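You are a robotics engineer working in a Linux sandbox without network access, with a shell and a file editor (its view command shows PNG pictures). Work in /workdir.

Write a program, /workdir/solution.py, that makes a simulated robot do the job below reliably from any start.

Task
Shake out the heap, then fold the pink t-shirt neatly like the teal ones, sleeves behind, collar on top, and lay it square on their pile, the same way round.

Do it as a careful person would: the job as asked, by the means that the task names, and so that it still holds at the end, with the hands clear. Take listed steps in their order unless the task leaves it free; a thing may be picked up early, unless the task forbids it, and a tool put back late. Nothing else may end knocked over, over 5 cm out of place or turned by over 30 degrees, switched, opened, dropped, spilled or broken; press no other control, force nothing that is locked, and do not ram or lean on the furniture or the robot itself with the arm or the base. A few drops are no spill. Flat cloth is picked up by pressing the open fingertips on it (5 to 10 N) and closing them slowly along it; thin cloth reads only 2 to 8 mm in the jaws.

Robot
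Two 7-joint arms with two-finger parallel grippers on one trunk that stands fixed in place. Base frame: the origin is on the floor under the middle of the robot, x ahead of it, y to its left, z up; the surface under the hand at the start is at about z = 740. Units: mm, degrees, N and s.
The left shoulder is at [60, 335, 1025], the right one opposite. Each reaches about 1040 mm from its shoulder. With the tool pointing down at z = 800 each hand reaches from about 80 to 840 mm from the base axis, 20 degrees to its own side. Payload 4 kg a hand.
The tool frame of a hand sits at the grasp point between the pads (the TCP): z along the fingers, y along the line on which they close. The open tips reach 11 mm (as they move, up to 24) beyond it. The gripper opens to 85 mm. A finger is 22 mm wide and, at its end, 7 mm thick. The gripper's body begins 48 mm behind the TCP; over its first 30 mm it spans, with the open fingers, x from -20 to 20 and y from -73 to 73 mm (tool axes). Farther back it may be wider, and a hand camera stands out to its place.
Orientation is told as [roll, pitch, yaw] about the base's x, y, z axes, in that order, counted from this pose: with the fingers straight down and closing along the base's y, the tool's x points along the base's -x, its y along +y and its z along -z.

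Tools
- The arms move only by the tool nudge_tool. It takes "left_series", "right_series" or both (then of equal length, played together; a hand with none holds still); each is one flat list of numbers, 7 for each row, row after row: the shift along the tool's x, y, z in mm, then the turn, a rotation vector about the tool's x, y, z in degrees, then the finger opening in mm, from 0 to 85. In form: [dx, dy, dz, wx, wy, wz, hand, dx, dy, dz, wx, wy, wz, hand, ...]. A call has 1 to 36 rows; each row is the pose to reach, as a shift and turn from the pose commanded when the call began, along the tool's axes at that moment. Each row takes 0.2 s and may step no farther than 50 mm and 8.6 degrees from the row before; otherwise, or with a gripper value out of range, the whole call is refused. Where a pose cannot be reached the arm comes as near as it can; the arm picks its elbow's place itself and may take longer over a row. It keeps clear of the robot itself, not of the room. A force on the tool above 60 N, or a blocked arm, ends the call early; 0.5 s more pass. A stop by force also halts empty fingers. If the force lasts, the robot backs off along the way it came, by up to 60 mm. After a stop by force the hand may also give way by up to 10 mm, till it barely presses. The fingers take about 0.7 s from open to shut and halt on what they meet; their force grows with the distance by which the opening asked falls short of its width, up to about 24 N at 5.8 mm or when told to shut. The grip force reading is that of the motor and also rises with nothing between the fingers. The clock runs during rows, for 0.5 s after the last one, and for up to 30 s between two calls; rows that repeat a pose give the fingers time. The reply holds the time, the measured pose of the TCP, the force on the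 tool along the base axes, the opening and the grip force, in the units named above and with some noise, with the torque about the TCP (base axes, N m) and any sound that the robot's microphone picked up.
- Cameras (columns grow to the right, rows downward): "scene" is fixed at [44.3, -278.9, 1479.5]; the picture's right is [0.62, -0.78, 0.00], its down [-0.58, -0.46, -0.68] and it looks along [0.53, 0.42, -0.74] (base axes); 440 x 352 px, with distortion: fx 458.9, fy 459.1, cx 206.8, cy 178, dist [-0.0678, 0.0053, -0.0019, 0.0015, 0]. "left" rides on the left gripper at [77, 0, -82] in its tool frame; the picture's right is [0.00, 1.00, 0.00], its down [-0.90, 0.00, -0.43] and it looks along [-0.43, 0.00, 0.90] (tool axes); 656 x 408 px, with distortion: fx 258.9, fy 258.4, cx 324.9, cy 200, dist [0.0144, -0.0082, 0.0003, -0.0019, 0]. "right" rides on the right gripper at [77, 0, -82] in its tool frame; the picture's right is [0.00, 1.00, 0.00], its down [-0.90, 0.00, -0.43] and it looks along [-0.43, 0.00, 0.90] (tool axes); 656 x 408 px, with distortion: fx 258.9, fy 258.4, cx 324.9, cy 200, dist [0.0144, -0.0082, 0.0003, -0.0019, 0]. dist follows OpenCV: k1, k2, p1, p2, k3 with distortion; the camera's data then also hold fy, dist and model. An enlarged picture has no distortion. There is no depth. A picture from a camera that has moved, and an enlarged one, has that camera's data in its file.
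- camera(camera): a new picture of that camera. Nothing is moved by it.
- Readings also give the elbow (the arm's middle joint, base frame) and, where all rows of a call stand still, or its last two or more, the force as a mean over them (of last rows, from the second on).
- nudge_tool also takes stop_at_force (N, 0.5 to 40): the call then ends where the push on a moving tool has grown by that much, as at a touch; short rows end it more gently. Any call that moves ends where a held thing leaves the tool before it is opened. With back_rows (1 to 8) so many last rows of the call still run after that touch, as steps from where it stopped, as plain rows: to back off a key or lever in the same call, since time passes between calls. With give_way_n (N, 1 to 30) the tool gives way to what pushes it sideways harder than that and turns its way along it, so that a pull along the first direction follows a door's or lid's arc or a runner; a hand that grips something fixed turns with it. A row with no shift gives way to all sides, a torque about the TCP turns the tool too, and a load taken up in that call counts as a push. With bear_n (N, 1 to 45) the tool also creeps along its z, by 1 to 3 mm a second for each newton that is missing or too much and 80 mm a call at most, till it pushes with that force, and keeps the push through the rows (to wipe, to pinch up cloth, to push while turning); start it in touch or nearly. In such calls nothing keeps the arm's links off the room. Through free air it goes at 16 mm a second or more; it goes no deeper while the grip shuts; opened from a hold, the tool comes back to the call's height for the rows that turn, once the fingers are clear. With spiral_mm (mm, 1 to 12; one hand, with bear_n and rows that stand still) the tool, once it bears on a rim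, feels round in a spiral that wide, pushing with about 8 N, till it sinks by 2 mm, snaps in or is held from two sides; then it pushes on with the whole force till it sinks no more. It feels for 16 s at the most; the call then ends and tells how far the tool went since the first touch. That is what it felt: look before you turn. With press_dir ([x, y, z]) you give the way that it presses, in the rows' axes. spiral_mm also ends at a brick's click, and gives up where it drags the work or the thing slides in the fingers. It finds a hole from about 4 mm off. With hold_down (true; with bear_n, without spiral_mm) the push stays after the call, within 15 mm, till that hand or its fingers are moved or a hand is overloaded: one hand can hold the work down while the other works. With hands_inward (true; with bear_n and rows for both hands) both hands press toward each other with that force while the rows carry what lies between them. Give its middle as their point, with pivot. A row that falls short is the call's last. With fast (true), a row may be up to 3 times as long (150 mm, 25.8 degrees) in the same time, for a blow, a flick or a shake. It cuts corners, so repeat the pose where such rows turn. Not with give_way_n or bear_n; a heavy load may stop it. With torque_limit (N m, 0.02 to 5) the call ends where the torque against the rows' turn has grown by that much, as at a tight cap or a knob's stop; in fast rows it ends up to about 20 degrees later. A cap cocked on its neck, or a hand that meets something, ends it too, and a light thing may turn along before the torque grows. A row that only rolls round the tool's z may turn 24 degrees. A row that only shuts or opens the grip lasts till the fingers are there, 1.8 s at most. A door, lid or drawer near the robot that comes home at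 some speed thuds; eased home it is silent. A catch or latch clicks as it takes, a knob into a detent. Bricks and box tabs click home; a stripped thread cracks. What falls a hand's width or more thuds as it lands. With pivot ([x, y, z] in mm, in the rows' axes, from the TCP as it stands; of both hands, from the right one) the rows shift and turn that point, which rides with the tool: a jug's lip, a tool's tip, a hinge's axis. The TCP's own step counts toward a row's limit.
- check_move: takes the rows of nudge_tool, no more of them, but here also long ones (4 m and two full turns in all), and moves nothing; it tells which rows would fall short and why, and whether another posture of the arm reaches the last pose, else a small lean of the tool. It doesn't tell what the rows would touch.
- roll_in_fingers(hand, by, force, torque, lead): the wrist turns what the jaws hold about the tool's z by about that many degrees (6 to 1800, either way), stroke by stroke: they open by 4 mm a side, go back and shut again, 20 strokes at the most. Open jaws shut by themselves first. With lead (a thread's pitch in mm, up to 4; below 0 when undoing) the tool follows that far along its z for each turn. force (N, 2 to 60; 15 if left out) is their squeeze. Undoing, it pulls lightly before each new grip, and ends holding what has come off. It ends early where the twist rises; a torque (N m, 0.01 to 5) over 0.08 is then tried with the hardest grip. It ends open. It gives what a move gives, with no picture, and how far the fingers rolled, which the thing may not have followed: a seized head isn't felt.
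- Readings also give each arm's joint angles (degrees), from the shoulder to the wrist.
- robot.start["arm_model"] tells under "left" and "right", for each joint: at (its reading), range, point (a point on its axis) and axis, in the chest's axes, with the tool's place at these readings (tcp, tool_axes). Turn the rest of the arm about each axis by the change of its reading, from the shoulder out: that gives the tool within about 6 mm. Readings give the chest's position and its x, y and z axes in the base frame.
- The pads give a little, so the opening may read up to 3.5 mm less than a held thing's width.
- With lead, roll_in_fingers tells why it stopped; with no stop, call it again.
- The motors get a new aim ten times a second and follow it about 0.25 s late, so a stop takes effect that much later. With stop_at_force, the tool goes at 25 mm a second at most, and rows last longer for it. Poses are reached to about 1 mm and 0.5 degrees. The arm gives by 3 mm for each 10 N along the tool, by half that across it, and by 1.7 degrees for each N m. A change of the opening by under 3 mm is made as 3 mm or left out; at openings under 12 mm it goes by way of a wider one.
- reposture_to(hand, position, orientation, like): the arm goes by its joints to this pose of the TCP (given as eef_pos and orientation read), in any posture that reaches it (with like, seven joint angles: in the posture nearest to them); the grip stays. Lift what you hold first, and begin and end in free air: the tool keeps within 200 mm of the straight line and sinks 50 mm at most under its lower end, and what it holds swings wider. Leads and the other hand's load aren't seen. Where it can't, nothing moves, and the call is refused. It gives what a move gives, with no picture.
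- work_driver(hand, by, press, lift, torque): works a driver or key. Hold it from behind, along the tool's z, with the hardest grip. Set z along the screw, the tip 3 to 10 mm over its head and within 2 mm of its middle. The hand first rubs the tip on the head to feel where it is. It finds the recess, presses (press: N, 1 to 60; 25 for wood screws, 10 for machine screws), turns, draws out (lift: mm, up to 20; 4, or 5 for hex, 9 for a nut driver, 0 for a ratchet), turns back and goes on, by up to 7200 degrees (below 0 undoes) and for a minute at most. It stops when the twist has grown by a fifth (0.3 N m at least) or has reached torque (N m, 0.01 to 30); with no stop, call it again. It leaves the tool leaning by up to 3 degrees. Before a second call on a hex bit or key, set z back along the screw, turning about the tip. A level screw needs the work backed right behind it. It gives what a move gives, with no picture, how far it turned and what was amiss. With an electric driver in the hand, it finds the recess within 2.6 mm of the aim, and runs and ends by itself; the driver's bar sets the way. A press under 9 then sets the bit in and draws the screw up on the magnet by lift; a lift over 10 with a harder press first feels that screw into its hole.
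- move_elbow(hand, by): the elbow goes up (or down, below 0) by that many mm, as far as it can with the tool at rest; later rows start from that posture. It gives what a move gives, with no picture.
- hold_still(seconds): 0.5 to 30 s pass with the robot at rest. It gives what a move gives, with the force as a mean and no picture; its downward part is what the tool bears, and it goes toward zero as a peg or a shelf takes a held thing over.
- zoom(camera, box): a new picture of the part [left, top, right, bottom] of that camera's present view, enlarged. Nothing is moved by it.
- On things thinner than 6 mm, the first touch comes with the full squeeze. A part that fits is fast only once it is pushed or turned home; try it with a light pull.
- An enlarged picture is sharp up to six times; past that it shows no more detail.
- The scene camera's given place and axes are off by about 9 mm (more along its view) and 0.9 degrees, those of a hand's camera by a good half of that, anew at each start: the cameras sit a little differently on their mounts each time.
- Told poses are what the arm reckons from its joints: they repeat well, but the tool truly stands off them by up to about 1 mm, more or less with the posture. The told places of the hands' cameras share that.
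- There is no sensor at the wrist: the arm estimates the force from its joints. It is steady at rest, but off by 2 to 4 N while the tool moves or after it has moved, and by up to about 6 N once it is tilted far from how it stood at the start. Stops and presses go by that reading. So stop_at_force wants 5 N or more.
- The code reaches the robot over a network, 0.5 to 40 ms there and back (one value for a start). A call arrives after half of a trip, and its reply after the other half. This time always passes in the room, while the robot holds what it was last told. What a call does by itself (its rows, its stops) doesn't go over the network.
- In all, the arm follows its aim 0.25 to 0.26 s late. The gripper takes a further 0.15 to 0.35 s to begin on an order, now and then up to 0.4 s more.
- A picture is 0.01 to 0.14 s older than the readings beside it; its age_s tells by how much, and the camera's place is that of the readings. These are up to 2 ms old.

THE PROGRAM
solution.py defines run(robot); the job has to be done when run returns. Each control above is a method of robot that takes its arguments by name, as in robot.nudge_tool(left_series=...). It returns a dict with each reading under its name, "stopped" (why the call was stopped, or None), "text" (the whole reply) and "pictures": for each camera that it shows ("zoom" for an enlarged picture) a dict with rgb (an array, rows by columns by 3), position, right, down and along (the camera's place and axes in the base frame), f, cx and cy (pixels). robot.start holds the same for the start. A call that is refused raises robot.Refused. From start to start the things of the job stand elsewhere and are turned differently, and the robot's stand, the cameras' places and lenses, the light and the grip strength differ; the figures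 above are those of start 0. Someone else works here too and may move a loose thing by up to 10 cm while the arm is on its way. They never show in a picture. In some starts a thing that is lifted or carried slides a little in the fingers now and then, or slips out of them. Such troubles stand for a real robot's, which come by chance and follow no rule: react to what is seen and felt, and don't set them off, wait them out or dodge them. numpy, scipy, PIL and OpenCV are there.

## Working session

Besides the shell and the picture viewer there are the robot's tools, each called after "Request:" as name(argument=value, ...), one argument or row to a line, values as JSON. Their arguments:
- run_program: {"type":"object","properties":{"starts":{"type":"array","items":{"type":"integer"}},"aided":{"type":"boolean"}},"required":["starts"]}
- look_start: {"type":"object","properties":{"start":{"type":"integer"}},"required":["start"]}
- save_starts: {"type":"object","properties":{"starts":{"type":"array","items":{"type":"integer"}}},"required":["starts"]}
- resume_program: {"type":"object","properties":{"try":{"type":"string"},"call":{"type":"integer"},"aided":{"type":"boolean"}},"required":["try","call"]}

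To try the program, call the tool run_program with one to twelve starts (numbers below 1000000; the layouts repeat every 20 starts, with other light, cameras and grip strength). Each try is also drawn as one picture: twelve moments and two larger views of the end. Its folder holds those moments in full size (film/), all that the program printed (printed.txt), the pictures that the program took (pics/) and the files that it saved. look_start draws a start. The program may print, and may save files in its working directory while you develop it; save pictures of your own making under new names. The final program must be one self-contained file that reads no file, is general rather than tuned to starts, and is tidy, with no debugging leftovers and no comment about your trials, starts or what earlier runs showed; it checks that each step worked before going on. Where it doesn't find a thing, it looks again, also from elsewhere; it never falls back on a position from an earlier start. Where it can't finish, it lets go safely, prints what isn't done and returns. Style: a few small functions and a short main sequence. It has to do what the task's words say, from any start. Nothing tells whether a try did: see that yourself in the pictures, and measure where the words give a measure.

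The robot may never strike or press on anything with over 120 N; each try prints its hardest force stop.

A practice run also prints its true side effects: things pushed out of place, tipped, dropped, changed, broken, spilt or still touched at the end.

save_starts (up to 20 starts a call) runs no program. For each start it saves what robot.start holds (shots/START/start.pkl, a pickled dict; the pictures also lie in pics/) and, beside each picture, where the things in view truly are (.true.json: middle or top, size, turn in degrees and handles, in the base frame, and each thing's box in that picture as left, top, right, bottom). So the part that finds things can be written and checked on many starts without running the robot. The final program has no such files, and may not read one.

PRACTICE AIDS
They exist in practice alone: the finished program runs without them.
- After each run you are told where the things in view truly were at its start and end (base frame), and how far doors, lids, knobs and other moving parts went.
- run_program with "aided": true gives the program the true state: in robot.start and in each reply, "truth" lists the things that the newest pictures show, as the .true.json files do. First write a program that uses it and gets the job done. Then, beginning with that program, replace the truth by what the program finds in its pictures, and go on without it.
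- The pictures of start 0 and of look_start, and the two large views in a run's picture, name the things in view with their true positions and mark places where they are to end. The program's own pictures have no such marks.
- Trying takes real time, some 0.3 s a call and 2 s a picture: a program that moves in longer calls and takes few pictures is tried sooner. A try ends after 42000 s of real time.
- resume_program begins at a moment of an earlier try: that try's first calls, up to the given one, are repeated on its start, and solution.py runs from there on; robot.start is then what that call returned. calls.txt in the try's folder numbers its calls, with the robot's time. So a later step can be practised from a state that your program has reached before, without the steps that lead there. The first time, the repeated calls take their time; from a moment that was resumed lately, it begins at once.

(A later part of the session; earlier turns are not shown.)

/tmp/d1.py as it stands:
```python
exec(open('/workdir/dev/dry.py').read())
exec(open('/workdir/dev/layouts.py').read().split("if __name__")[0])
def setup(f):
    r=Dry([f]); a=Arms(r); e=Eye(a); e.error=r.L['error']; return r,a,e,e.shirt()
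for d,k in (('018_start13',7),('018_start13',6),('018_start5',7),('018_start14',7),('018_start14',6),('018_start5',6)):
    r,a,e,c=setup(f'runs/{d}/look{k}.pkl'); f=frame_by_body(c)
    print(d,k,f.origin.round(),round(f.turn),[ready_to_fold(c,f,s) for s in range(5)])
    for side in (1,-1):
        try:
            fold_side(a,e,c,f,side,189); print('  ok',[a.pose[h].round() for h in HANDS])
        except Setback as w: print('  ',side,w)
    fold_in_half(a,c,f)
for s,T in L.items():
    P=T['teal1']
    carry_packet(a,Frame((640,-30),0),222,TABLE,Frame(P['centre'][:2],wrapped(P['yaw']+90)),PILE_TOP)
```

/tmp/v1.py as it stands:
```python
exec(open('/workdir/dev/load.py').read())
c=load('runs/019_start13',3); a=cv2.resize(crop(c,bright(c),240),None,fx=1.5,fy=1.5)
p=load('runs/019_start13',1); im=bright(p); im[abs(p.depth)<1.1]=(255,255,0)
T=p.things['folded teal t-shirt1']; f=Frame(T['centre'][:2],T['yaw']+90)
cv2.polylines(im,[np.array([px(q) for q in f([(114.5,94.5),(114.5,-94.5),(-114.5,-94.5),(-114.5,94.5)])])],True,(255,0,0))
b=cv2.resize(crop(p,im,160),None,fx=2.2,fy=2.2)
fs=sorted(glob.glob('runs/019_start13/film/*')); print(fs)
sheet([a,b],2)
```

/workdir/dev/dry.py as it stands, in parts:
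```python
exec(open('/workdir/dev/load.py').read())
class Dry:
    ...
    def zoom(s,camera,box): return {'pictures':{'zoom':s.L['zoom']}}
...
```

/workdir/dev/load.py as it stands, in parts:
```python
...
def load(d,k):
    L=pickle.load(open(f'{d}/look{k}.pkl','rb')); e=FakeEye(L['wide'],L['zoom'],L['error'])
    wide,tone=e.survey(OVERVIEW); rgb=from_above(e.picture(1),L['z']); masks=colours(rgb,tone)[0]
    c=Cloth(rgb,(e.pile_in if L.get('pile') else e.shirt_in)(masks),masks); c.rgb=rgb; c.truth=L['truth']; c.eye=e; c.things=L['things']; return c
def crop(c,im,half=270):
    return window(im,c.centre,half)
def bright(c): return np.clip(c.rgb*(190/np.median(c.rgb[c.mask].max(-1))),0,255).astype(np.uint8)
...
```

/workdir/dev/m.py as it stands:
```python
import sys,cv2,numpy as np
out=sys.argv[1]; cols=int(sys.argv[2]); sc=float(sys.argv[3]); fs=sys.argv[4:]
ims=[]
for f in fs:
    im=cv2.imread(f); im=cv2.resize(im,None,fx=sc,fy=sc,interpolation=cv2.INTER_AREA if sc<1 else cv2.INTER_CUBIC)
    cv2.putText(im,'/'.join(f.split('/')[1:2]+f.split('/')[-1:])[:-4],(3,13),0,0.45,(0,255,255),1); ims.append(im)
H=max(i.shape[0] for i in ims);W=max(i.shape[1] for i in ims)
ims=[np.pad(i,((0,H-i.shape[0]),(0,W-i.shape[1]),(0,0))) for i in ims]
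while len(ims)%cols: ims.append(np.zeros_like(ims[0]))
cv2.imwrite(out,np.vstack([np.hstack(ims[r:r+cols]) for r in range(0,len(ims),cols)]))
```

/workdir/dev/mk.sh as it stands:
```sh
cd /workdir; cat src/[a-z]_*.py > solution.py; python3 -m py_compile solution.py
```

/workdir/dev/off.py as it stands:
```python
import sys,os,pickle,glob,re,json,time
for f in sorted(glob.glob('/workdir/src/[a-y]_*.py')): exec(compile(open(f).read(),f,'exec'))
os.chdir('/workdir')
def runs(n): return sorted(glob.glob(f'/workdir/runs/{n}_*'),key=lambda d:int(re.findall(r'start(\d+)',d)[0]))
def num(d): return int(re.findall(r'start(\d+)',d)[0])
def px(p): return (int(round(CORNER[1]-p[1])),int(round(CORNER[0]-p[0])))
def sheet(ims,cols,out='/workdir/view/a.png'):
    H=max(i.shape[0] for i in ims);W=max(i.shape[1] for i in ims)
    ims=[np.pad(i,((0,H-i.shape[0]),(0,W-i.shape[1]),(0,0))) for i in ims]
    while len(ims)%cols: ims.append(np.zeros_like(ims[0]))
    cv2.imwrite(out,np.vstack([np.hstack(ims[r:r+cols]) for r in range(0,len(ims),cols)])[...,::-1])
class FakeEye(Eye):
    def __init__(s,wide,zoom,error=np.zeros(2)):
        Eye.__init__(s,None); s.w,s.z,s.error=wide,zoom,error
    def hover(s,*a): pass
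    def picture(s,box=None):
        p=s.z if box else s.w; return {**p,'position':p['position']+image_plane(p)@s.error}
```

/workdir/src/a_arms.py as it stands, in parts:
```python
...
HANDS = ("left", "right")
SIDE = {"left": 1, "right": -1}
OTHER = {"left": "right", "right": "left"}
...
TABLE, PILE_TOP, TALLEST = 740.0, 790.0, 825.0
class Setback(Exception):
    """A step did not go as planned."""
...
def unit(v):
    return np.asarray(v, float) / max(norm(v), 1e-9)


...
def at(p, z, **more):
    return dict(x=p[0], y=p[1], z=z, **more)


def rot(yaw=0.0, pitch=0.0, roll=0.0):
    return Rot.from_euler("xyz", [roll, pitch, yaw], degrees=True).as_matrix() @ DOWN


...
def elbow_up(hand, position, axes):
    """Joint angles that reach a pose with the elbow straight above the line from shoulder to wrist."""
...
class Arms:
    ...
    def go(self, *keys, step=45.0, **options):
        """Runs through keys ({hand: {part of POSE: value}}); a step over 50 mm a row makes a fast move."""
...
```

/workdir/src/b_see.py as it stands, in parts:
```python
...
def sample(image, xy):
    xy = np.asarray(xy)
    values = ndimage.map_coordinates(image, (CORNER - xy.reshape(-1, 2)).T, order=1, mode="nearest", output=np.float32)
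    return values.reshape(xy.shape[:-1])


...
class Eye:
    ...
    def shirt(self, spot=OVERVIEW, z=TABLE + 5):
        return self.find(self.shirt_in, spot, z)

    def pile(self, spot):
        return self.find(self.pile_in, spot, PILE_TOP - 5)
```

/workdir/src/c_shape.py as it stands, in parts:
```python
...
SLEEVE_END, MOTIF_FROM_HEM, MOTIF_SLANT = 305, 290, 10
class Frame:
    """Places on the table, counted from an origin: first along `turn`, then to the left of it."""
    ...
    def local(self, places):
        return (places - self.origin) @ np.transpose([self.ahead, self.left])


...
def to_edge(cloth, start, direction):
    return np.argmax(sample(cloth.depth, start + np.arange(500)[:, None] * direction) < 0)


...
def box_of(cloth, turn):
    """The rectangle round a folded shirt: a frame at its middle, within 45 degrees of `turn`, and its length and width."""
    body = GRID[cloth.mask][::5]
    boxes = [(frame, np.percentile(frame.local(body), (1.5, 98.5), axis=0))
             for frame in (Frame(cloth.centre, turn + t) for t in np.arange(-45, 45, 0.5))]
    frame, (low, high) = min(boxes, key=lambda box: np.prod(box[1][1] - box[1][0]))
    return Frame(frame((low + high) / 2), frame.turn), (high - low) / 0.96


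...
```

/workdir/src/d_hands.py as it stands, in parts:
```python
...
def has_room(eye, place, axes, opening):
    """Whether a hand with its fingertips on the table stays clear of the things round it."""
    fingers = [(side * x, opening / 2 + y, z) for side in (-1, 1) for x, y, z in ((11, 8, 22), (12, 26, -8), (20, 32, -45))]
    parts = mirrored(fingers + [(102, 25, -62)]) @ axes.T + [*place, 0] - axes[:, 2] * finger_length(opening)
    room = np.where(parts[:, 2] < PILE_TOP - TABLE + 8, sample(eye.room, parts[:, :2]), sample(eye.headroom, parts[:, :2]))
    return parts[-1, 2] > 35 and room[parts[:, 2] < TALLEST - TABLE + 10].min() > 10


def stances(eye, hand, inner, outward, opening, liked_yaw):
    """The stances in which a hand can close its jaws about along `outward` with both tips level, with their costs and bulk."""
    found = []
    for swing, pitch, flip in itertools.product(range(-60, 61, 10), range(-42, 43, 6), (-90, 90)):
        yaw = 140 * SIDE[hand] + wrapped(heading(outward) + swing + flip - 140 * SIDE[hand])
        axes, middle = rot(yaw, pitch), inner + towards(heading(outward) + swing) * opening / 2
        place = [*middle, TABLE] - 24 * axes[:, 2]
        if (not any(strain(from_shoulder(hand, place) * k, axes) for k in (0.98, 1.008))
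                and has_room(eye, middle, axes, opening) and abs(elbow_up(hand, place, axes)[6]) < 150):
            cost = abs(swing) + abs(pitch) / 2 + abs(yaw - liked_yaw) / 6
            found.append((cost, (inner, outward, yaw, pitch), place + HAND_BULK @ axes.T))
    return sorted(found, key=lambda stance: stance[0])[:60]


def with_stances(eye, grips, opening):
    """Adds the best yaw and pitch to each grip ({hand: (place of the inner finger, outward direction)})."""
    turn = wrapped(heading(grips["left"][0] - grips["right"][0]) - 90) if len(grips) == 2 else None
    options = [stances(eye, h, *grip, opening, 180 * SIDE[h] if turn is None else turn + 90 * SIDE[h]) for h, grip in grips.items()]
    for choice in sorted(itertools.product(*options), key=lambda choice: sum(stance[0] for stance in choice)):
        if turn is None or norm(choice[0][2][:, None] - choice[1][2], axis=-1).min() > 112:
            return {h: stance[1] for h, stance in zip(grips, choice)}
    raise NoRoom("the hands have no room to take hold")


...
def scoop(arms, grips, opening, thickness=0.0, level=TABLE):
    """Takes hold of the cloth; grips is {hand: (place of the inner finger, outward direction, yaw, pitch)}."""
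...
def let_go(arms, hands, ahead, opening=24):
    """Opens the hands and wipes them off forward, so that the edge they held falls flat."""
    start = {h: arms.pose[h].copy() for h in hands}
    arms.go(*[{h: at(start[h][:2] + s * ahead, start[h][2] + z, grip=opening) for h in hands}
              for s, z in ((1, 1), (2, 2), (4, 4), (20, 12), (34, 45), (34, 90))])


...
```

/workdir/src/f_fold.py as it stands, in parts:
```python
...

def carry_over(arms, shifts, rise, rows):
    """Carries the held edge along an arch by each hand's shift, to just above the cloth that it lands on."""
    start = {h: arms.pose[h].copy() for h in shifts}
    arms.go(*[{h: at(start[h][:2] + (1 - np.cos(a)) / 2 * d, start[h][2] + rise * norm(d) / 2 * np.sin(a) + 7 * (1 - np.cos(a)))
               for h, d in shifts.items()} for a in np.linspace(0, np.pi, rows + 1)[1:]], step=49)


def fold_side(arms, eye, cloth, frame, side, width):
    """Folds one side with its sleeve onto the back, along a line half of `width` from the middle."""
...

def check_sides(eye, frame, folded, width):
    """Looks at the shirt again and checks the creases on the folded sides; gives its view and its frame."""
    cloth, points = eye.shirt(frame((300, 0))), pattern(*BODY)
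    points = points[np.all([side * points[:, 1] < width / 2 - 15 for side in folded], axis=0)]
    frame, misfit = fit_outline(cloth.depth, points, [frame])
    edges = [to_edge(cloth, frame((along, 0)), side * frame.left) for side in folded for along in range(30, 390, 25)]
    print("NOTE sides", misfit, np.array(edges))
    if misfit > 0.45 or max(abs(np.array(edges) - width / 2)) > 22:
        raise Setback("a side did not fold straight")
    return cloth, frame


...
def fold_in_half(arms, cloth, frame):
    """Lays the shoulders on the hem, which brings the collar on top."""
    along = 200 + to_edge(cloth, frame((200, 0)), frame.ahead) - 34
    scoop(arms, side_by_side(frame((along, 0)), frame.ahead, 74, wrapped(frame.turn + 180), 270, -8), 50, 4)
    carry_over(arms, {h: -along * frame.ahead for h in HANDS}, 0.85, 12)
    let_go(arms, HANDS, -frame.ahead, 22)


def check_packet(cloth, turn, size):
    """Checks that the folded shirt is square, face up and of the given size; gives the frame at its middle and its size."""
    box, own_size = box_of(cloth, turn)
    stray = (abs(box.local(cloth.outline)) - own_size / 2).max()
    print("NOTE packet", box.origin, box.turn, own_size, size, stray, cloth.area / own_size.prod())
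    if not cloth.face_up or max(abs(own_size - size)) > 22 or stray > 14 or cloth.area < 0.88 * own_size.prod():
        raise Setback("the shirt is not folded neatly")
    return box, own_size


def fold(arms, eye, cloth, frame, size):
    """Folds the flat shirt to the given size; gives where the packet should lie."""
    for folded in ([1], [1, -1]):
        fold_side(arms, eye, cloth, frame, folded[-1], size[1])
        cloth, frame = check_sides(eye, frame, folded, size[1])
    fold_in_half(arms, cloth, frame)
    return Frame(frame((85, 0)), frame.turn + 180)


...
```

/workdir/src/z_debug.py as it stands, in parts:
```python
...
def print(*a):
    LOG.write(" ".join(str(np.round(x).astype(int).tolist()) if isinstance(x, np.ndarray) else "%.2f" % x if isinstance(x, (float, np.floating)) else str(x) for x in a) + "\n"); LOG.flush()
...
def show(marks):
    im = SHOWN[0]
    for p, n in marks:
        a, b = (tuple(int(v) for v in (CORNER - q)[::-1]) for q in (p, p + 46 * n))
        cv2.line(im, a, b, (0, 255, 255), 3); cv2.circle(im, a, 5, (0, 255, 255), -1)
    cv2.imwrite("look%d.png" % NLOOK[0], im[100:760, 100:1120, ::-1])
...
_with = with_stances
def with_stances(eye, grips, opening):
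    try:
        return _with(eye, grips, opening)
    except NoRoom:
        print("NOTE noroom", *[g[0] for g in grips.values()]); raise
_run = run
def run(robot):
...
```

View /workdir/view/a.png

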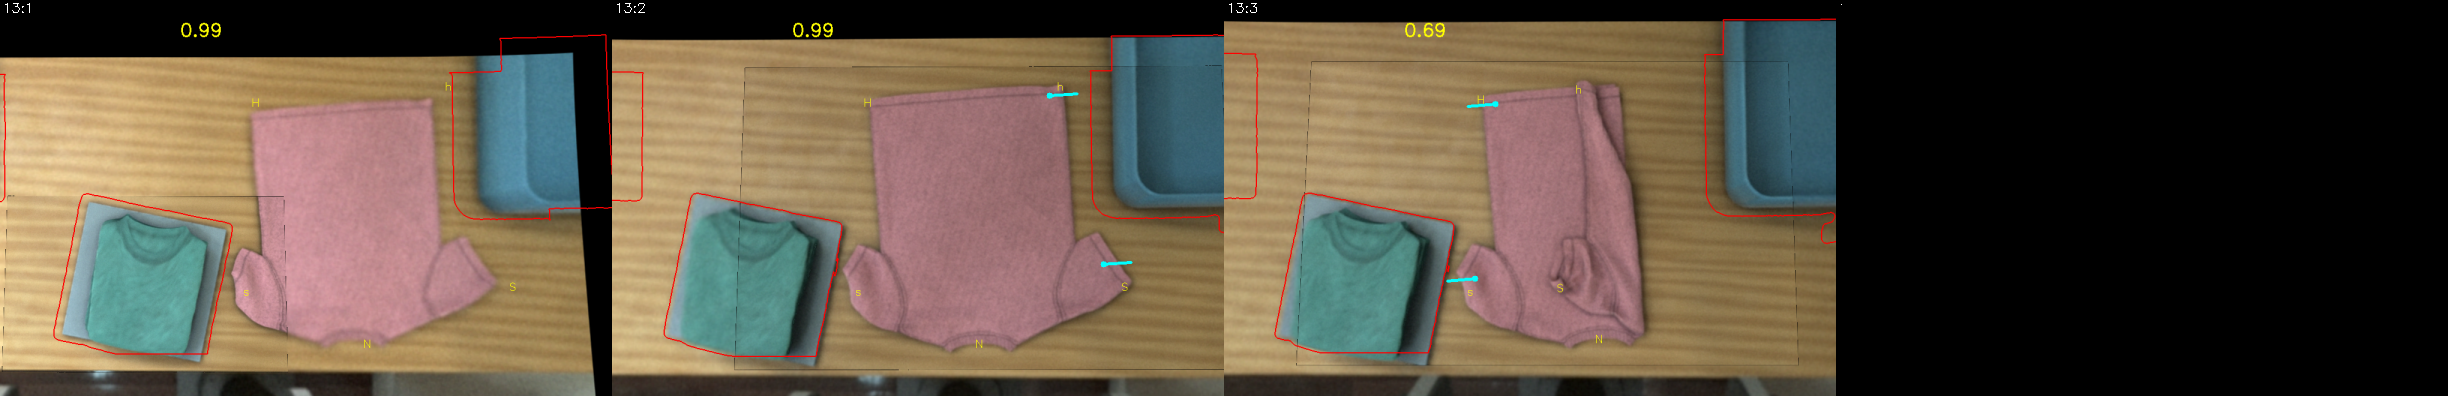

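View /workdir/runs/019_start13/film.png

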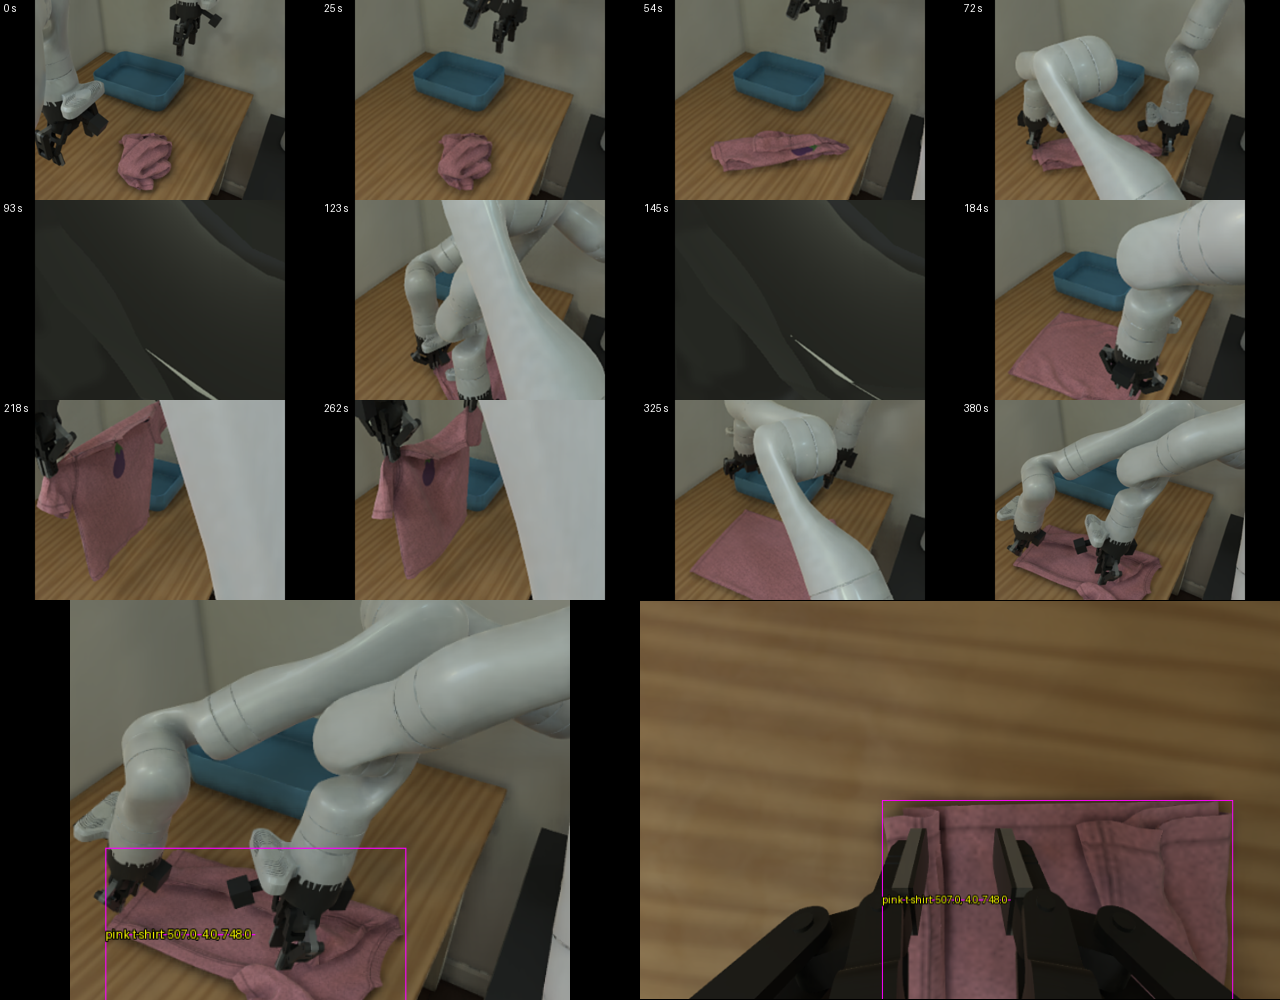

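```bash
cd /workdir; sed -i "s/^T=p.things.*/print(p.things.keys()); f=Frame((404,338),-10)/; s/; print(fs)//" /tmp/v1.py; python3 /tmp/v1.py
```

```text
dict_keys(['pink t-shirt', 'washing tub'])
```

View /workdir/view/a.png

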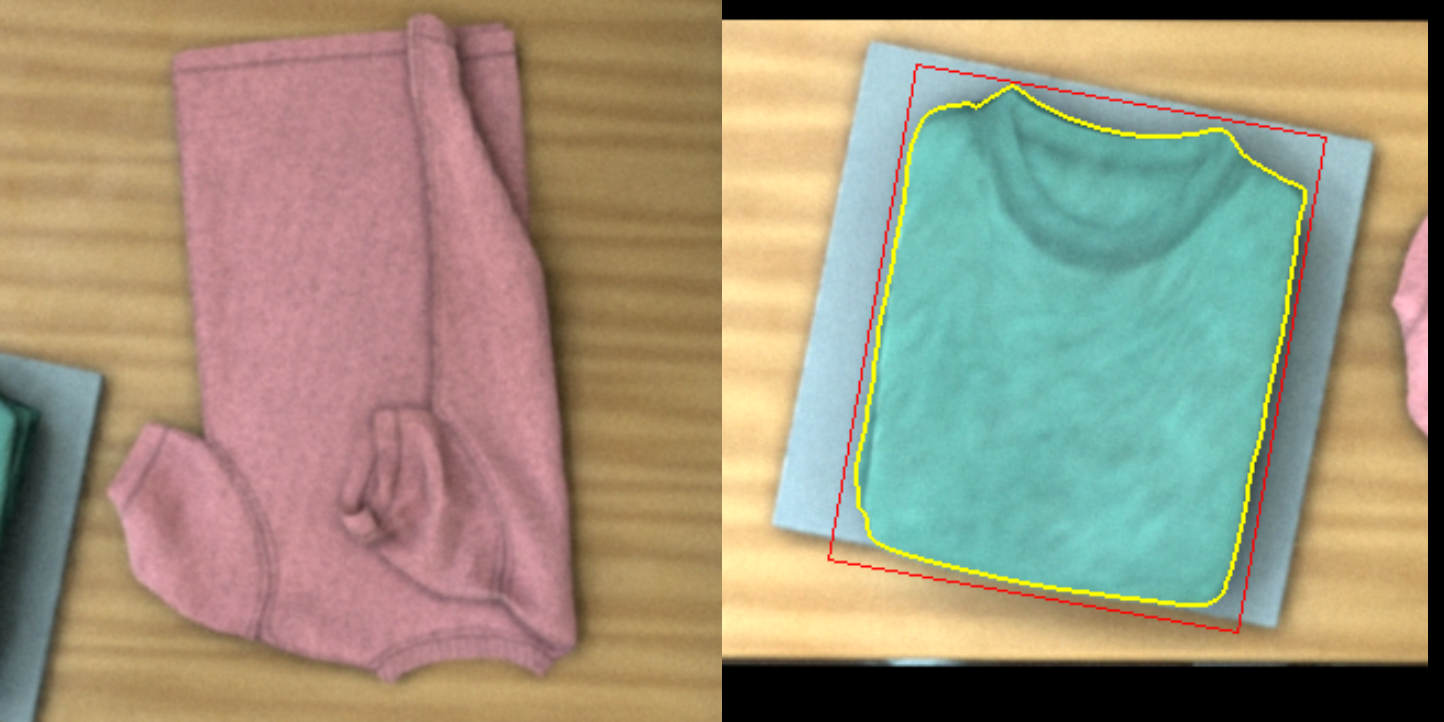

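```bash
cd /workdir; python3 - <<'E'
s=open('src/f_fold.py').read()
a=s.index('def carry_over'); b=s.index('def check_sides')
s=s[:a]+'''def turn_over(arms, shifts, rise, height, tilt):
    """Carries the held edge along an arch by each hand's shift, tipping the jaws so that it slides out flat."""
    keys = [{} for _ in range(16)]
    for h, shift in shifts.items():
        yaw, pitch, roll = arms.pose[h][3:6]
        tip, way = arms.pose[h][:3] + 24 * arms.axes[h][:, 2], np.append(unit(shift), 0)
        last_roll = -tilt * np.sign(arms.axes[h][:, 1] @ way)
        steps = [((1 - np.cos(a)) / 2, rise * norm(shift) / 2 * np.sin(a), 0, 0, a / np.pi) for a in np.linspace(0, np.pi, 11)[1:]]
        steps += [(1, up, on, 16, 1) for on, up in ((0.5, 1), (1, 2), (3, 3), (20, 10), (45, 35), (50, 100))]
        for key, (done, up, on, grip, turned) in zip(keys, steps):
            angles = dict(yaw=yaw, pitch=pitch, roll=roll + turned * (last_roll - roll))
            p = tip + (done * norm(shift) + on) * way + [0, 0, up + done * height] - 24 * rot(**angles)[:, 2]
            key[h] = at(p, p[2], grip=grip, **angles)
    arms.go(*keys[:10], step=49)
    arms.go(*keys[10:], step=49)


def fold_edge(arms, eye, cloth, frame, side, along, crease, height):
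    """Folds the edge at `along` on one side onto the back, over a line at `crease` from the middle."""
    outward = side * frame.left
    across = "right" if outward[1] > 0 else "left"
    for inset, hand in itertools.product((22, 32, 45, 60), (across, OTHER[across])):
        out = to_edge(cloth, frame((along, 0)), outward) - inset
        try:
            grips = with_stances(eye, {hand: (frame((along, side * out)), outward)}, 42)
        except NoRoom:
            continue
        scoop(arms, grips, 42)
        return turn_over(arms, {hand: -2 * (out - crease) * outward}, 0.7, height, 42 if hand == across else 20)
    raise Setback("there is no room to fold a side")


'''+s[b:]
s=s.replace('''        fold_side(arms, eye, cloth, frame, folded[-1], size[1])
''','''        fold_edge(arms, eye, cloth, frame, folded[-1], 20, size[1] / 2, 16)
        eye.shirt()
        fold_edge(arms, eye, cloth, frame, folded[-1], SLEEVE_END, size[1] / 2 + 2, 20)
''')
s=s.replace('''    carry_over(arms, {h: -along * frame.ahead for h in HANDS}, 0.85, 12)
    let_go(arms, HANDS, -frame.ahead, 22)
''','''    turn_over(arms, {h: -along * frame.ahead for h in HANDS}, 0.85, 16, 0)
''')
open('src/f_fold.py','w').write(s)
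s=open('src/c_shape.py').read()
s=s.replace('''    frame, (low, high) = min(boxes, key=lambda box: np.prod(box[1][1] - box[1][0]))
    return Frame(frame((low + high) / 2), frame.turn), (high - low) / 0.96''','''    frame = min(boxes, key=lambda box: np.prod(box[1][1] - box[1][0]))[0]
    low, high = np.percentile(frame.local(body), (0.2, 99.8), axis=0)
    return Frame(frame((low + high) / 2), frame.turn), high - low + 4''')
open('src/c_shape.py','w').write(s)
s=open('src/b_see.py').read()
s=s.replace("spot, PILE_TOP - 5)","spot, PILE_TOP - 14)")
open('src/b_see.py','w').write(s)
s=open('src/f_fold.py').read()
s=s.replace('raise Setback("a side did','print("a side did').replace('raise Setback("the shirt is not folded','print("the shirt is not folded')
open('src/f_fold.py','w').write(s)
E
sed -i 's/fold_side(a,e,c,f,side,189);/fold_edge(a,e,c,f,side,20,94,16); print("  hem",[a.pose[h].round() for h in HANDS if a.pose[h][2]<1000]); fold_edge(a,e,c,f,side,305,94,16);/; s/ok.,\[a.pose\[h\].round() for h in HANDS/& if a.pose[h][2]<1000/' /tmp/d1.py; sh dev/mk.sh; time python3 /tmp/d1.py 2>&1 | cut -c1-170 | head -40
```

```text
018_start13 7 [730.  -8.] -176 [np.True_, np.True_, np.True_, np.True_, np.True_]
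  hem [array([709.,  12., 875., 155.,  30.,  42.,  16.])]
  ok [array([415.,  61., 874., 185.,  12.,  42.,  16.])]
  hem [array([ 704.,  -30.,  875., -175.,   24.,  -42.,   16.])]
  ok [array([ 442., -101.,  873., -125.,    6.,  -42.,   16.])]
018_start13 6 [723.  -5.] -175 [np.True_, np.True_, np.True_, np.True_, np.True_]
  hem [array([697.,  13., 875., 165.,  36.,  42.,  16.])]
  ok [array([408.,  53., 874., 185.,  12.,  42.,  16.])]
  hem [array([ 698.,  -30.,  875., -175.,   24.,  -42.,   16.])]
  ok [array([ 438., -119.,  874., -115.,   12.,  -42.,   16.])]
018_start5 7 [737.   2.] 179 [np.True_, np.True_, np.True_, np.True_, np.True_]
  hem [array([725.,  23., 875., 130.,  24.,  42.,  16.])]
  ok [array([430.,  87., 874., 180.,  12.,  42.,  16.])]
  hem [array([ 707.,  -19.,  875., -180.,   36.,  -42.,   16.])]
  ok [array([ 431.,  -76.,  872., -180.,    0.,  -42.,   16.])]
018_start14 7 [745. -19.] -178 [np.False_, np.False_, np.False_, np.True_, np.True_]
  hem [array([724.,  -1., 875., 153.,  30.,  42.,  16.])]
  ok [array([434.,  21., 874., 183.,  12.,  42.,  16.])]
  hem [array([ 717.,  -40.,  875., -177.,   30.,  -42.,   16.])]
  ok [array([ 442.,  -84.,  872., -177.,    0.,  -42.,   16.])]
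018_start14 6 [729. -28.] 179 [np.True_, np.True_, np.True_, np.True_, np.True_]
  hem [array([707.,  -4., 874., 150.,  42.,  42.,  16.])]
  ok [array([424.,  69., 872., 180.,   0.,  42.,  16.])]
  hem [array([ 702.,  -46.,  875., -180.,   24.,  -42.,   16.])]
   !! right [419.  -7. 836.] n 346 [  29   32    0  126   76  -22 -164]
  ok [array([ 414., -104.,  874., -230.,  -18.,  -42.,   16.])]
018_start5 6 [740.  49.] -173 [np.False_, np.False_, np.True_, np.True_, np.True_]
  hem [array([710.,  58., 875., 188.,  30.,  42.,  16.])]
  ok [array([426.,  68., 874., 188.,  12.,  42.,  16.])]
  hem [array([ 712.,   29.,  875., -172.,   36.,  -42.,   16.])]
  ok [array([ 445.,  -49.,  872., -172.,    0.,  -42.,   16.])]
real	0m5.644s
user	0m5.619s
sys	0m0.327s
```

Request:
resume_program(
  try="018_start13",
  call=121,
  aided=true,
)

```text
start 13: the program ran to its end; ended at 345 s after 28 calls; force stops 0; side effects: none; picture: runs/020_start13/film.png
truly, at the start (base frame, mm): pink t-shirt middle [481.0, -35.0, 768.0], its own corners (two of the hem, then the upper outer ends) [[420.0, -9.0, 742.0], [438.0, -99.0, 742.0], [465.0, -130.0, 741.0], [447.0, 52.0, 741.0]], the middle of its top edge [577.0, -68.0, 742.0], 20% lying open; folded teal t-shirt middle [404.0, 338.0, 779.0], turned -100.0 degrees; folded teal t-shirt middle [414.0, 335.0, 758.0], turned -102.0 degrees; ironing pad middle [410.0, 342.0, 744.0], turned -101.0 degrees; washing tub middle [707.0, -375.0, 780.0], turned -179.0 degrees
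truly, at the end (base frame, mm): pink t-shirt middle [512.0, -17.0, 746.0], its own corners (two of the hem, then the upper outer ends) [[719.0, 149.0, 742.0], [733.0, -64.0, 769.0], [466.0, -257.0, 749.0], [395.0, 168.0, 741.0]], the middle of its top edge [316.0, -42.0, 742.0], 85% lying open; folded teal t-shirt middle [404.0, 338.0, 779.0], turned -100.0 degrees; folded teal t-shirt middle [414.0, 335.0, 758.0], turned -102.0 degrees; ironing pad middle [410.0, 342.0, 744.0], turned -101.0 degrees; washing tub middle [707.0, -375.0, 780.0], turned -179.0 degrees
```

```bash
cd /workdir; cat > dev/show.py <<'E'
exec(open('/workdir/dev/load.py').read())
# show.py dir looks scale half cols
d=sys.argv[1]; sc=float(sys.argv[3]); ims=[]
for d in (runs(d) if len(d)==3 else ['runs/'+x for x in d.split(',')]):
  n=len(glob.glob(d+'/look*.pkl'))
  for k in map(int,sys.argv[2].split(',')):
    k=k if k>0 else n+1+k
    if not os.path.exists(f'{d}/look{k}.pkl'): ims.append(np.zeros((9,9,3),np.uint8)); continue
    c=load(d,k); im=cv2.resize(crop(c,bright(c),int(sys.argv[4])),None,fx=sc,fy=sc,interpolation=cv2.INTER_AREA); cv2.putText(im,f'{num(d)}:{k}',(2,13),0,.5,(255,255,255),1); ims.append(im)
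sheet(ims,int(sys.argv[5]))
E
cat > dev/lg.sh <<'E'
grep -vE "^  #[0-9]+ (rep|nud) t[0-9.+]+ real[0-9]+  [lr]\[" runs/$1/log.txt | sed -E 's/\[\[.*\]\] \[\[/[[/; s/, /,/g' | cut -c1-${2:-170}
E
sh dev/lg.sh 020_start13; python3 dev/show.py 020 3,4,5,6,8,9 0.9 240 3
```

```text
LOOK 1 area 38 motif 0 open 0.99 [[350,157],[403,-275],[737,-168],[710,154]] 767.00
NOTE pile [404,338] -9.50 [222,185]
LOOK 2 area 149 motif 0 open 0.99 [[350,157],[403,-275],[737,-168],[710,154]] 767.00
SCOOP left [719,-151] -86 [154,42]
LOOK 3 area 129 motif 0 open 0.85 [[368,171],[426,-227],[732,-93],[719,149]] 774.00
SCOOP left [440,-243] -86 [184,12]
  #26 reposture_to REFUSED it found no way there; nothing moved
SETBACK it found no way there; nothing moved
```

View /workdir/view/a.png

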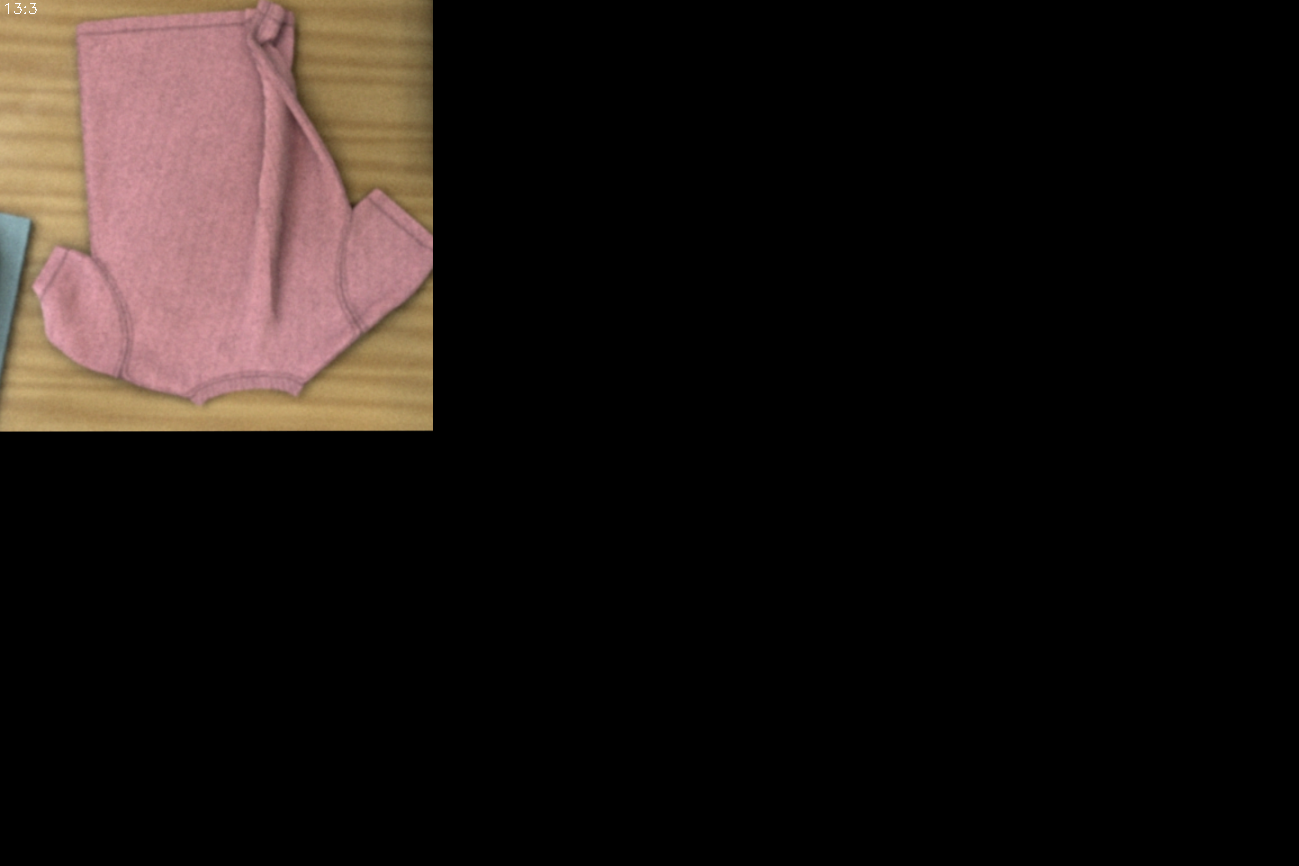

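```bash
cd /workdir; python3 - <<'E'
s=open('src/f_fold.py').read()
a=s.index('def turn_over'); b=s.index('def check_sides')
s=s[:a]+'''def turn_over(arms, moves):
    """Carries the held edge over a peak and lets it slide out; moves is {hand: (shift, height at the end, tilt of the jaws)}."""
    keys = [{} for _ in range(18)]
    for h, (shift, height, tilt) in moves.items():
        (yaw, pitch, roll), length, way = arms.pose[h][3:6], norm(shift), np.append(unit(shift), 0)
        tip, last_roll = arms.pose[h][:3] + 24 * arms.axes[h][:, 2], -tilt * np.sign(arms.axes[h][:, 1] @ way)
        peak = max(length / 2, 68)
        path = [(peak * t ** 1.4, (peak - 4) * t, 0, 0) for t in np.linspace(0, 1, 7)[1:]]
        path += [(peak + (length - peak) * t, peak - 4 + (height + 4 - peak) * t, 0, t) for t in np.linspace(0, 1, 7)[1:]]
        path += [(length + on, height + up, 22, 1) for on, up in ((0.5, 1), (1, 2), (3, 4), (16, 14), (32, 42), (34, 90))]
        for key, (on, up, grip, turned) in zip(keys, path):
            angles = dict(yaw=yaw, pitch=pitch, roll=roll + turned * (last_roll - roll))
            p = tip + on * way + [0, 0, up] - 24 * rot(**angles)[:, 2]
            key[h] = at(p, p[2], grip=grip, **angles)
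    arms.go(*keys[:6], step=49)
    peek(arms)
    arms.go(*keys[6:12], step=49)
    peek(arms)
    arms.go(*keys[12:], step=49)


def fold_side(arms, eye, cloth, frame, side, width):
    """Folds one side with its sleeve onto the back, along a line half of `width` from the middle."""
    outward = side * frame.left
    near = "left" if outward[1] > 0 else "right"
    for inset in (24, 34, 44, 54, 70):
        grips, moves = {}, {}
        for h, along, depth, height, tilt in ((near, SLEEVE_END, inset, 18, 10), (OTHER[near], 20, 22, 15, 36)):
            out = to_edge(cloth, frame((along, 0)), outward) - depth
            grips[h], moves[h] = (frame((along, side * out)), outward), (-2 * (out - width / 2 - 5) * outward, height, tilt)
        try:
            grips = with_stances(eye, grips, 42, 30)
        except NoRoom:
            continue
        scoop(arms, grips, 42)
        return turn_over(arms, moves)
    raise Setback("there is no room to fold a side")


'''+s[b:]
a=s.index('        fold_edge(arms, eye, cloth, frame, folded[-1], 20'); b=s.index('        cloth, frame = check_sides')
s=s[:a]+'        fold_side(arms, eye, cloth, frame, folded[-1], size[1])\n'+s[b:]
s=s.replace("turn_over(arms, {h: -along * frame.ahead for h in HANDS}, 0.85, 16, 0)","turn_over(arms, {h: (-along * frame.ahead, 16, 0) for h in HANDS})")
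open('src/f_fold.py','w').write(s)
s=open('src/d_hands.py').read()
s=s.replace("def stances(eye, hand, inner, outward, opening, liked_yaw):","def stances(eye, hand, inner, outward, opening, leeway, liked_yaw):").replace("range(-60, 61, 10)","range(-leeway, leeway + 1, 10)")
s=s.replace("def with_stances(eye, grips, opening):","def with_stances(eye, grips, opening, leeway=60):").replace("*grip, opening, 180 * SIDE[h] if","*grip, opening, leeway, 180 * SIDE[h] if")
s=s.replace("room = np.where(parts[:, 2] < PILE_TOP - TABLE + 8, sample(eye.room, parts[:, :2]), sample(eye.headroom, parts[:, :2]))",
"room = np.minimum(sample(eye.room, parts[:, :2]) + np.interp(parts[:, 2], (12, 20, 58, 60), (0, 12, 12, 999)), sample(eye.headroom, parts[:, :2]))")
open('src/d_hands.py','w').write(s)
s=open('src/z_debug.py').read()
s=s.replace("def with_stances(eye, grips, opening):","def with_stances(eye, grips, *a):").replace("_with(eye, grips, opening)","_with(eye, grips, *a)")
s=s.replace("_run = run","""NPEEK = [0]
def peek(arms):
    NPEEK[0] += 1
    ims = [cv2.resize(arms.robot.zoom(camera=h, box=[190, 130, 470, 340])["pictures"]["zoom"]["rgb"], (360, 270)) for h in HANDS]
    im = np.hstack(ims); cv2.imwrite("peek%d.png" % NPEEK[0], np.clip(im * (200 / np.percentile(im, 97)), 0, 255).astype(np.uint8)[..., ::-1])
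_run = run""")
open('src/z_debug.py','w').write(s)
E
echo 'peek=lambda a:None' >> dev/dry.py
python3 - <<'E'
import re
s=open('/tmp/d1.py').read()
s=re.sub(r"fold_edge\(a,e,c,f,side,20.*305,94,16\);","fold_side(a,e,c,f,side,185);",s); open('/tmp/d1.py','w').write(s)
E
sh dev/mk.sh; time python3 /tmp/d1.py 2>&1 | cut -c1-170 | head -40
```

```text
018_start13 7 [730.  -8.] -176 [np.True_, np.True_, np.True_, np.True_, np.True_]
  ok [array([709., -13., 865., 155.,  30.,  36.,  22.]), array([ 417.,   24.,  871., -175.,   12.,   10.,   22.])]
   !! right [697.  45. 803.] n 594 [ 28  55   0  73 -19  24 176]
  ok [array([425., -61., 871., 205.,  12., -10.,  22.]), array([702.,  -5., 865.,   5., -24.,  36.,  22.])]
   !! right [ 702. -114.  930.] n 492 [  15   35    0   97  -55   11 -168]
018_start13 6 [723.  -5.] -175 [np.True_, np.True_, np.True_, np.True_, np.True_]
  ok [array([697., -11., 865., 165.,  36.,  36.,  22.]), array([ 410.,   16.,  871., -175.,   12.,   10.,   22.])]
   !! right [689.  48. 803.] n 589 [ 28  55   0  74 -20  24 178]
  ok [array([423., -68., 870., 205.,   0., -10.,  22.]), array([695.,  -5., 865.,   5., -24.,  36.,  22.])]
   !! right [ 695. -116.  930.] n 485 [  15   34    0   99  -59   11 -164]
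018_start5 7 [737.   2.] 179 [np.True_, np.True_, np.True_, np.True_, np.True_]
   1 there is no room to fold a side
  ok [array([429., -39., 871., 180.,   6., -10.,  22.]), array([ 706.,    6.,  865., -180.,   36.,  -36.,   22.])]
018_start14 7 [745. -19.] -178 [np.False_, np.False_, np.False_, np.True_, np.True_]
  ok [array([724., -26., 865., 153.,  30.,  36.,  22.]), array([ 437.,  -16.,  871., -177.,    6.,   10.,   22.])]
   !! right [714.  41. 811.] n 621 [ 27  57   0  65 -11  32 176]
   !! right [715.  35. 803.] n 614 [  24   57    0   67  -26   31 -168]
  ok [array([441., -47., 870., 183.,   0., -10.,  22.]), array([720., -16., 865.,  13., -24.,  36.,  22.])]
   !! right [ 720. -119.  930.] n 511 [  12   37    0   93  -55   16 -164]
018_start14 6 [729. -28.] 179 [np.True_, np.True_, np.True_, np.True_, np.True_]
  ok [array([704., -29., 864., 150.,  42.,  36.,  22.]), array([ 424.,   32.,  870., -180.,    0.,   10.,   22.])]
   !! right [700.  29. 803.] n 587 [ 27  54   0  75 -15  22 169]
   !! right [701.  23. 794.] n 575 [  24   55    0   78  -40   20 -164]
  ok [array([423., -58., 870., 180.,   0., -10.,  22.]), array([701., -21., 865.,   0., -24.,  36.,  22.])]
018_start5 6 [740.  49.] -173 [np.False_, np.False_, np.True_, np.True_, np.True_]
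   !! left [719.  -9. 803.] n 596 [ 24  55   0  72 -20  25 178]
  ok [array([716.,  35., 865.,  -2., -24., -36.,  22.]), array([ 430.,   31.,  871., -172.,   12.,   10.,   22.])]
   !! left [716. 129. 930.] n 501 [  13   36    0   95  -52   12 -172]
  ok [array([438., -13., 871., 188.,   6., -10.,  22.]), array([ 708.,   54.,  865., -172.,   36.,  -36.,   22.])]
real	0m5.636s
user	0m5.666s
sys	0m0.281s
```

```bash
cd /workdir; python3 - <<'E'
s=open('src/d_hands.py').read()
s=s.replace("opening, leeway, liked_yaw):","opening, most_twist, liked_yaw):").replace("range(-leeway, leeway + 1, 10)","range(-60, 61, 10)")
s=s.replace("opening, leeway=60):","opening, most_twist=145):").replace("*grip, opening, leeway, 180","*grip, opening, most_twist, 180").replace("abs(elbow_up(hand, place, axes)[6]) < 150","abs(elbow_up(hand, place, axes)[6]) < most_twist")
s=s.replace("cost = abs(swing) + abs(pitch) / 2 + abs(yaw - liked_yaw) / 6","cost = abs(swing) + abs(pitch) / 2 + abs(yaw - liked_yaw) / 8")
open('src/d_hands.py','w').write(s)
s=open('src/f_fold.py').read()
s=s.replace("with_stances(eye, grips, 42, 30)","with_stances(eye, grips, 42, 72)").replace("for inset in (24, 34, 44, 54, 70):","for deeper in sorted(itertools.product((0, 10, 20, 30, 45), (0, 10, 20)), key=sum):")
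s=s.replace("(near, SLEEVE_END, inset, 18, 10), (OTHER[near], 20, 22, 15, 36)","(near, SLEEVE_END, 24 + deeper[0], 18, 10), (OTHER[near], 20, 22 + deeper[1], 15, 36)")
open('src/f_fold.py','w').write(s)
E
sh dev/mk.sh; time python3 /tmp/d1.py 2>&1 | cut -c1-170 | head -40
```

```text
018_start13 7 [730.  -8.] -176 [np.True_, np.True_, np.True_, np.True_, np.True_]
  ok [array([709., -13., 865., 155.,  30.,  36.,  22.]), array([ 417.,   24.,  871., -175.,   12.,   10.,   22.])]
  ok [array([431., -68., 870., 225.,   0., -10.,  22.]), array([ 702.,   -5.,  865., -175.,   24.,  -36.,   22.])]
018_start13 6 [723.  -5.] -175 [np.True_, np.True_, np.True_, np.True_, np.True_]
  ok [array([697., -11., 865., 165.,  36.,  36.,  22.]), array([ 410.,   16.,  871., -175.,   12.,   10.,   22.])]
  ok [array([428., -84., 871., 245.,  -6., -10.,  22.]), array([ 695.,   -5.,  865., -175.,   24.,  -36.,   22.])]
018_start5 7 [737.   2.] 179 [np.True_, np.True_, np.True_, np.True_, np.True_]
  ok [array([723.,  -1., 865., 130.,  24.,  36.,  22.]), array([ 428.,   50.,  871., -180.,   12.,   10.,   22.])]
  ok [array([429., -39., 871., 180.,   6., -10.,  22.]), array([ 706.,    6.,  865., -180.,   36.,  -36.,   22.])]
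018_start14 7 [745. -19.] -178 [np.False_, np.False_, np.False_, np.True_, np.True_]
  ok [array([724., -26., 865., 153.,  30.,  36.,  22.]), array([ 437.,  -16.,  871., -177.,    6.,   10.,   22.])]
  ok [array([441., -47., 870., 183.,   0., -10.,  22.]), array([ 715.,  -15.,  865., -177.,   30.,  -36.,   22.])]
018_start14 6 [729. -28.] 179 [np.True_, np.True_, np.True_, np.True_, np.True_]
  ok [array([712., -31., 865., 140.,  24.,  36.,  22.]), array([ 424.,   32.,  870., -180.,    0.,   10.,   22.])]
  ok [array([421., -67., 870., 140.,   0., -10.,  22.]), array([ 701.,  -21.,  865., -180.,   24.,  -36.,   22.])]
018_start5 6 [740.  49.] -173 [np.False_, np.False_, np.True_, np.True_, np.True_]
  ok [array([712.,  34., 865., 188.,  30.,  36.,  22.]), array([ 430.,   31.,  871., -172.,   12.,   10.,   22.])]
  ok [array([438., -13., 871., 188.,   6., -10.,  22.]), array([ 708.,   54.,  865., -172.,   36.,  -36.,   22.])]
real	0m5.603s
user	0m5.636s
sys	0m0.284s
```

Request:
resume_program(
  try="018_start13",
  call=121,
  aided=true,
)

```text
start 13: the program ran to its end; ended at 399 s after 58 calls; force stops 1, the hardest at 75 N; side effects: none; picture: runs/021_start13/film.png
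truly, at the start (base frame, mm): pink t-shirt middle [481.0, -35.0, 768.0], its own corners (two of the hem, then the upper outer ends) [[420.0, -9.0, 742.0], [438.0, -99.0, 742.0], [465.0, -130.0, 741.0], [447.0, 52.0, 741.0]], the middle of its top edge [577.0, -68.0, 742.0], 20% lying open; folded teal t-shirt middle [404.0, 338.0, 779.0], turned -100.0 degrees; folded teal t-shirt middle [414.0, 335.0, 758.0], turned -102.0 degrees; ironing pad middle [410.0, 342.0, 744.0], turned -101.0 degrees; washing tub middle [707.0, -375.0, 780.0], turned -179.0 degrees
truly, at the end (base frame, mm): pink t-shirt middle [510.0, -28.0, 749.0], its own corners (two of the hem, then the upper outer ends) [[723.0, 42.0, 760.0], [726.0, -76.0, 756.0], [409.0, -12.0, 759.0], [421.0, -47.0, 764.0]], the middle of its top edge [316.0, -48.0, 742.0], 49% lying open; folded teal t-shirt middle [404.0, 338.0, 779.0], turned -100.0 degrees; folded teal t-shirt middle [414.0, 335.0, 758.0], turned -102.0 degrees; ironing pad middle [410.0, 342.0, 744.0], turned -101.0 degrees; washing tub middle [707.0, -375.0, 780.0], turned -179.0 degrees
```

```bash
cd /workdir; sh dev/lg.sh 021_start13; python3 dev/show.py 021 3,4,6,7 0.8 240 4; cp view/a.png view/b.png; python3 dev/m.py view/c.png 2 1 runs/021_start13/peek[1-6].png; python3 dev/m.py view/a.png 1 1 view/b.png view/c.png; python3 - <<'E'
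import cv2,numpy as np
b,c=cv2.imread('/workdir/view/b.png'),cv2.imread('/workdir/view/c.png'); W=max(b.shape[1],c.shape[1])
cv2.imwrite('/workdir/view/a.png',np.vstack([np.pad(i,((0,0),(0,W-i.shape[1]),(0,0))) for i in (b,c)]))
E
```

```text
LOOK 1 area 38 motif 0 open 0.99 [[350,157],[403,-275],[737,-168],[710,154]] 767.00
NOTE pile [404,339] -10.50 [222,185]
LOOK 2 area 149 motif 0 open 0.99 [[350,157],[403,-275],[737,-168],[710,154]] 767.00
SCOOP right [439,-241] -86 [-176,12] left [719,-151] -86 [144,24]
LOOK 3 area 110 motif 0 open 0.72 [[350,147],[341,-136],[739,-79],[714,155]] 775.00
NOTE sides 0.03 [80,80,77,76,80,83,84,86,87,87,89,90,92,95,96]
SCOOP left [414,163] 95 [225,0] right [704,131] 95 [-175,24]
  #48 nud t379+1.3 real1 STOP stopped in row 3 (right hand): the force on the tool passed its limit at 75 N (the readings are from after the r[708,-165,944] w22.4 F[1,-1,
SETBACK stopped in row 3 (right hand): the force on the tool passed its limit at 75 N (the readings are from after the stop); the commanded pose is now the measured one
  #51 nud t383+1.1 real1 STOP stopped in row 2 (right hand): the arm was blocked (upper arm on something outside); the commanded pose is now r[704,-163,951] w30.4 F[2,1,0
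While letting go: stopped in row 2 (right hand): the arm was blocked (upper arm on something outside); the commanded pose is now the measured one
```

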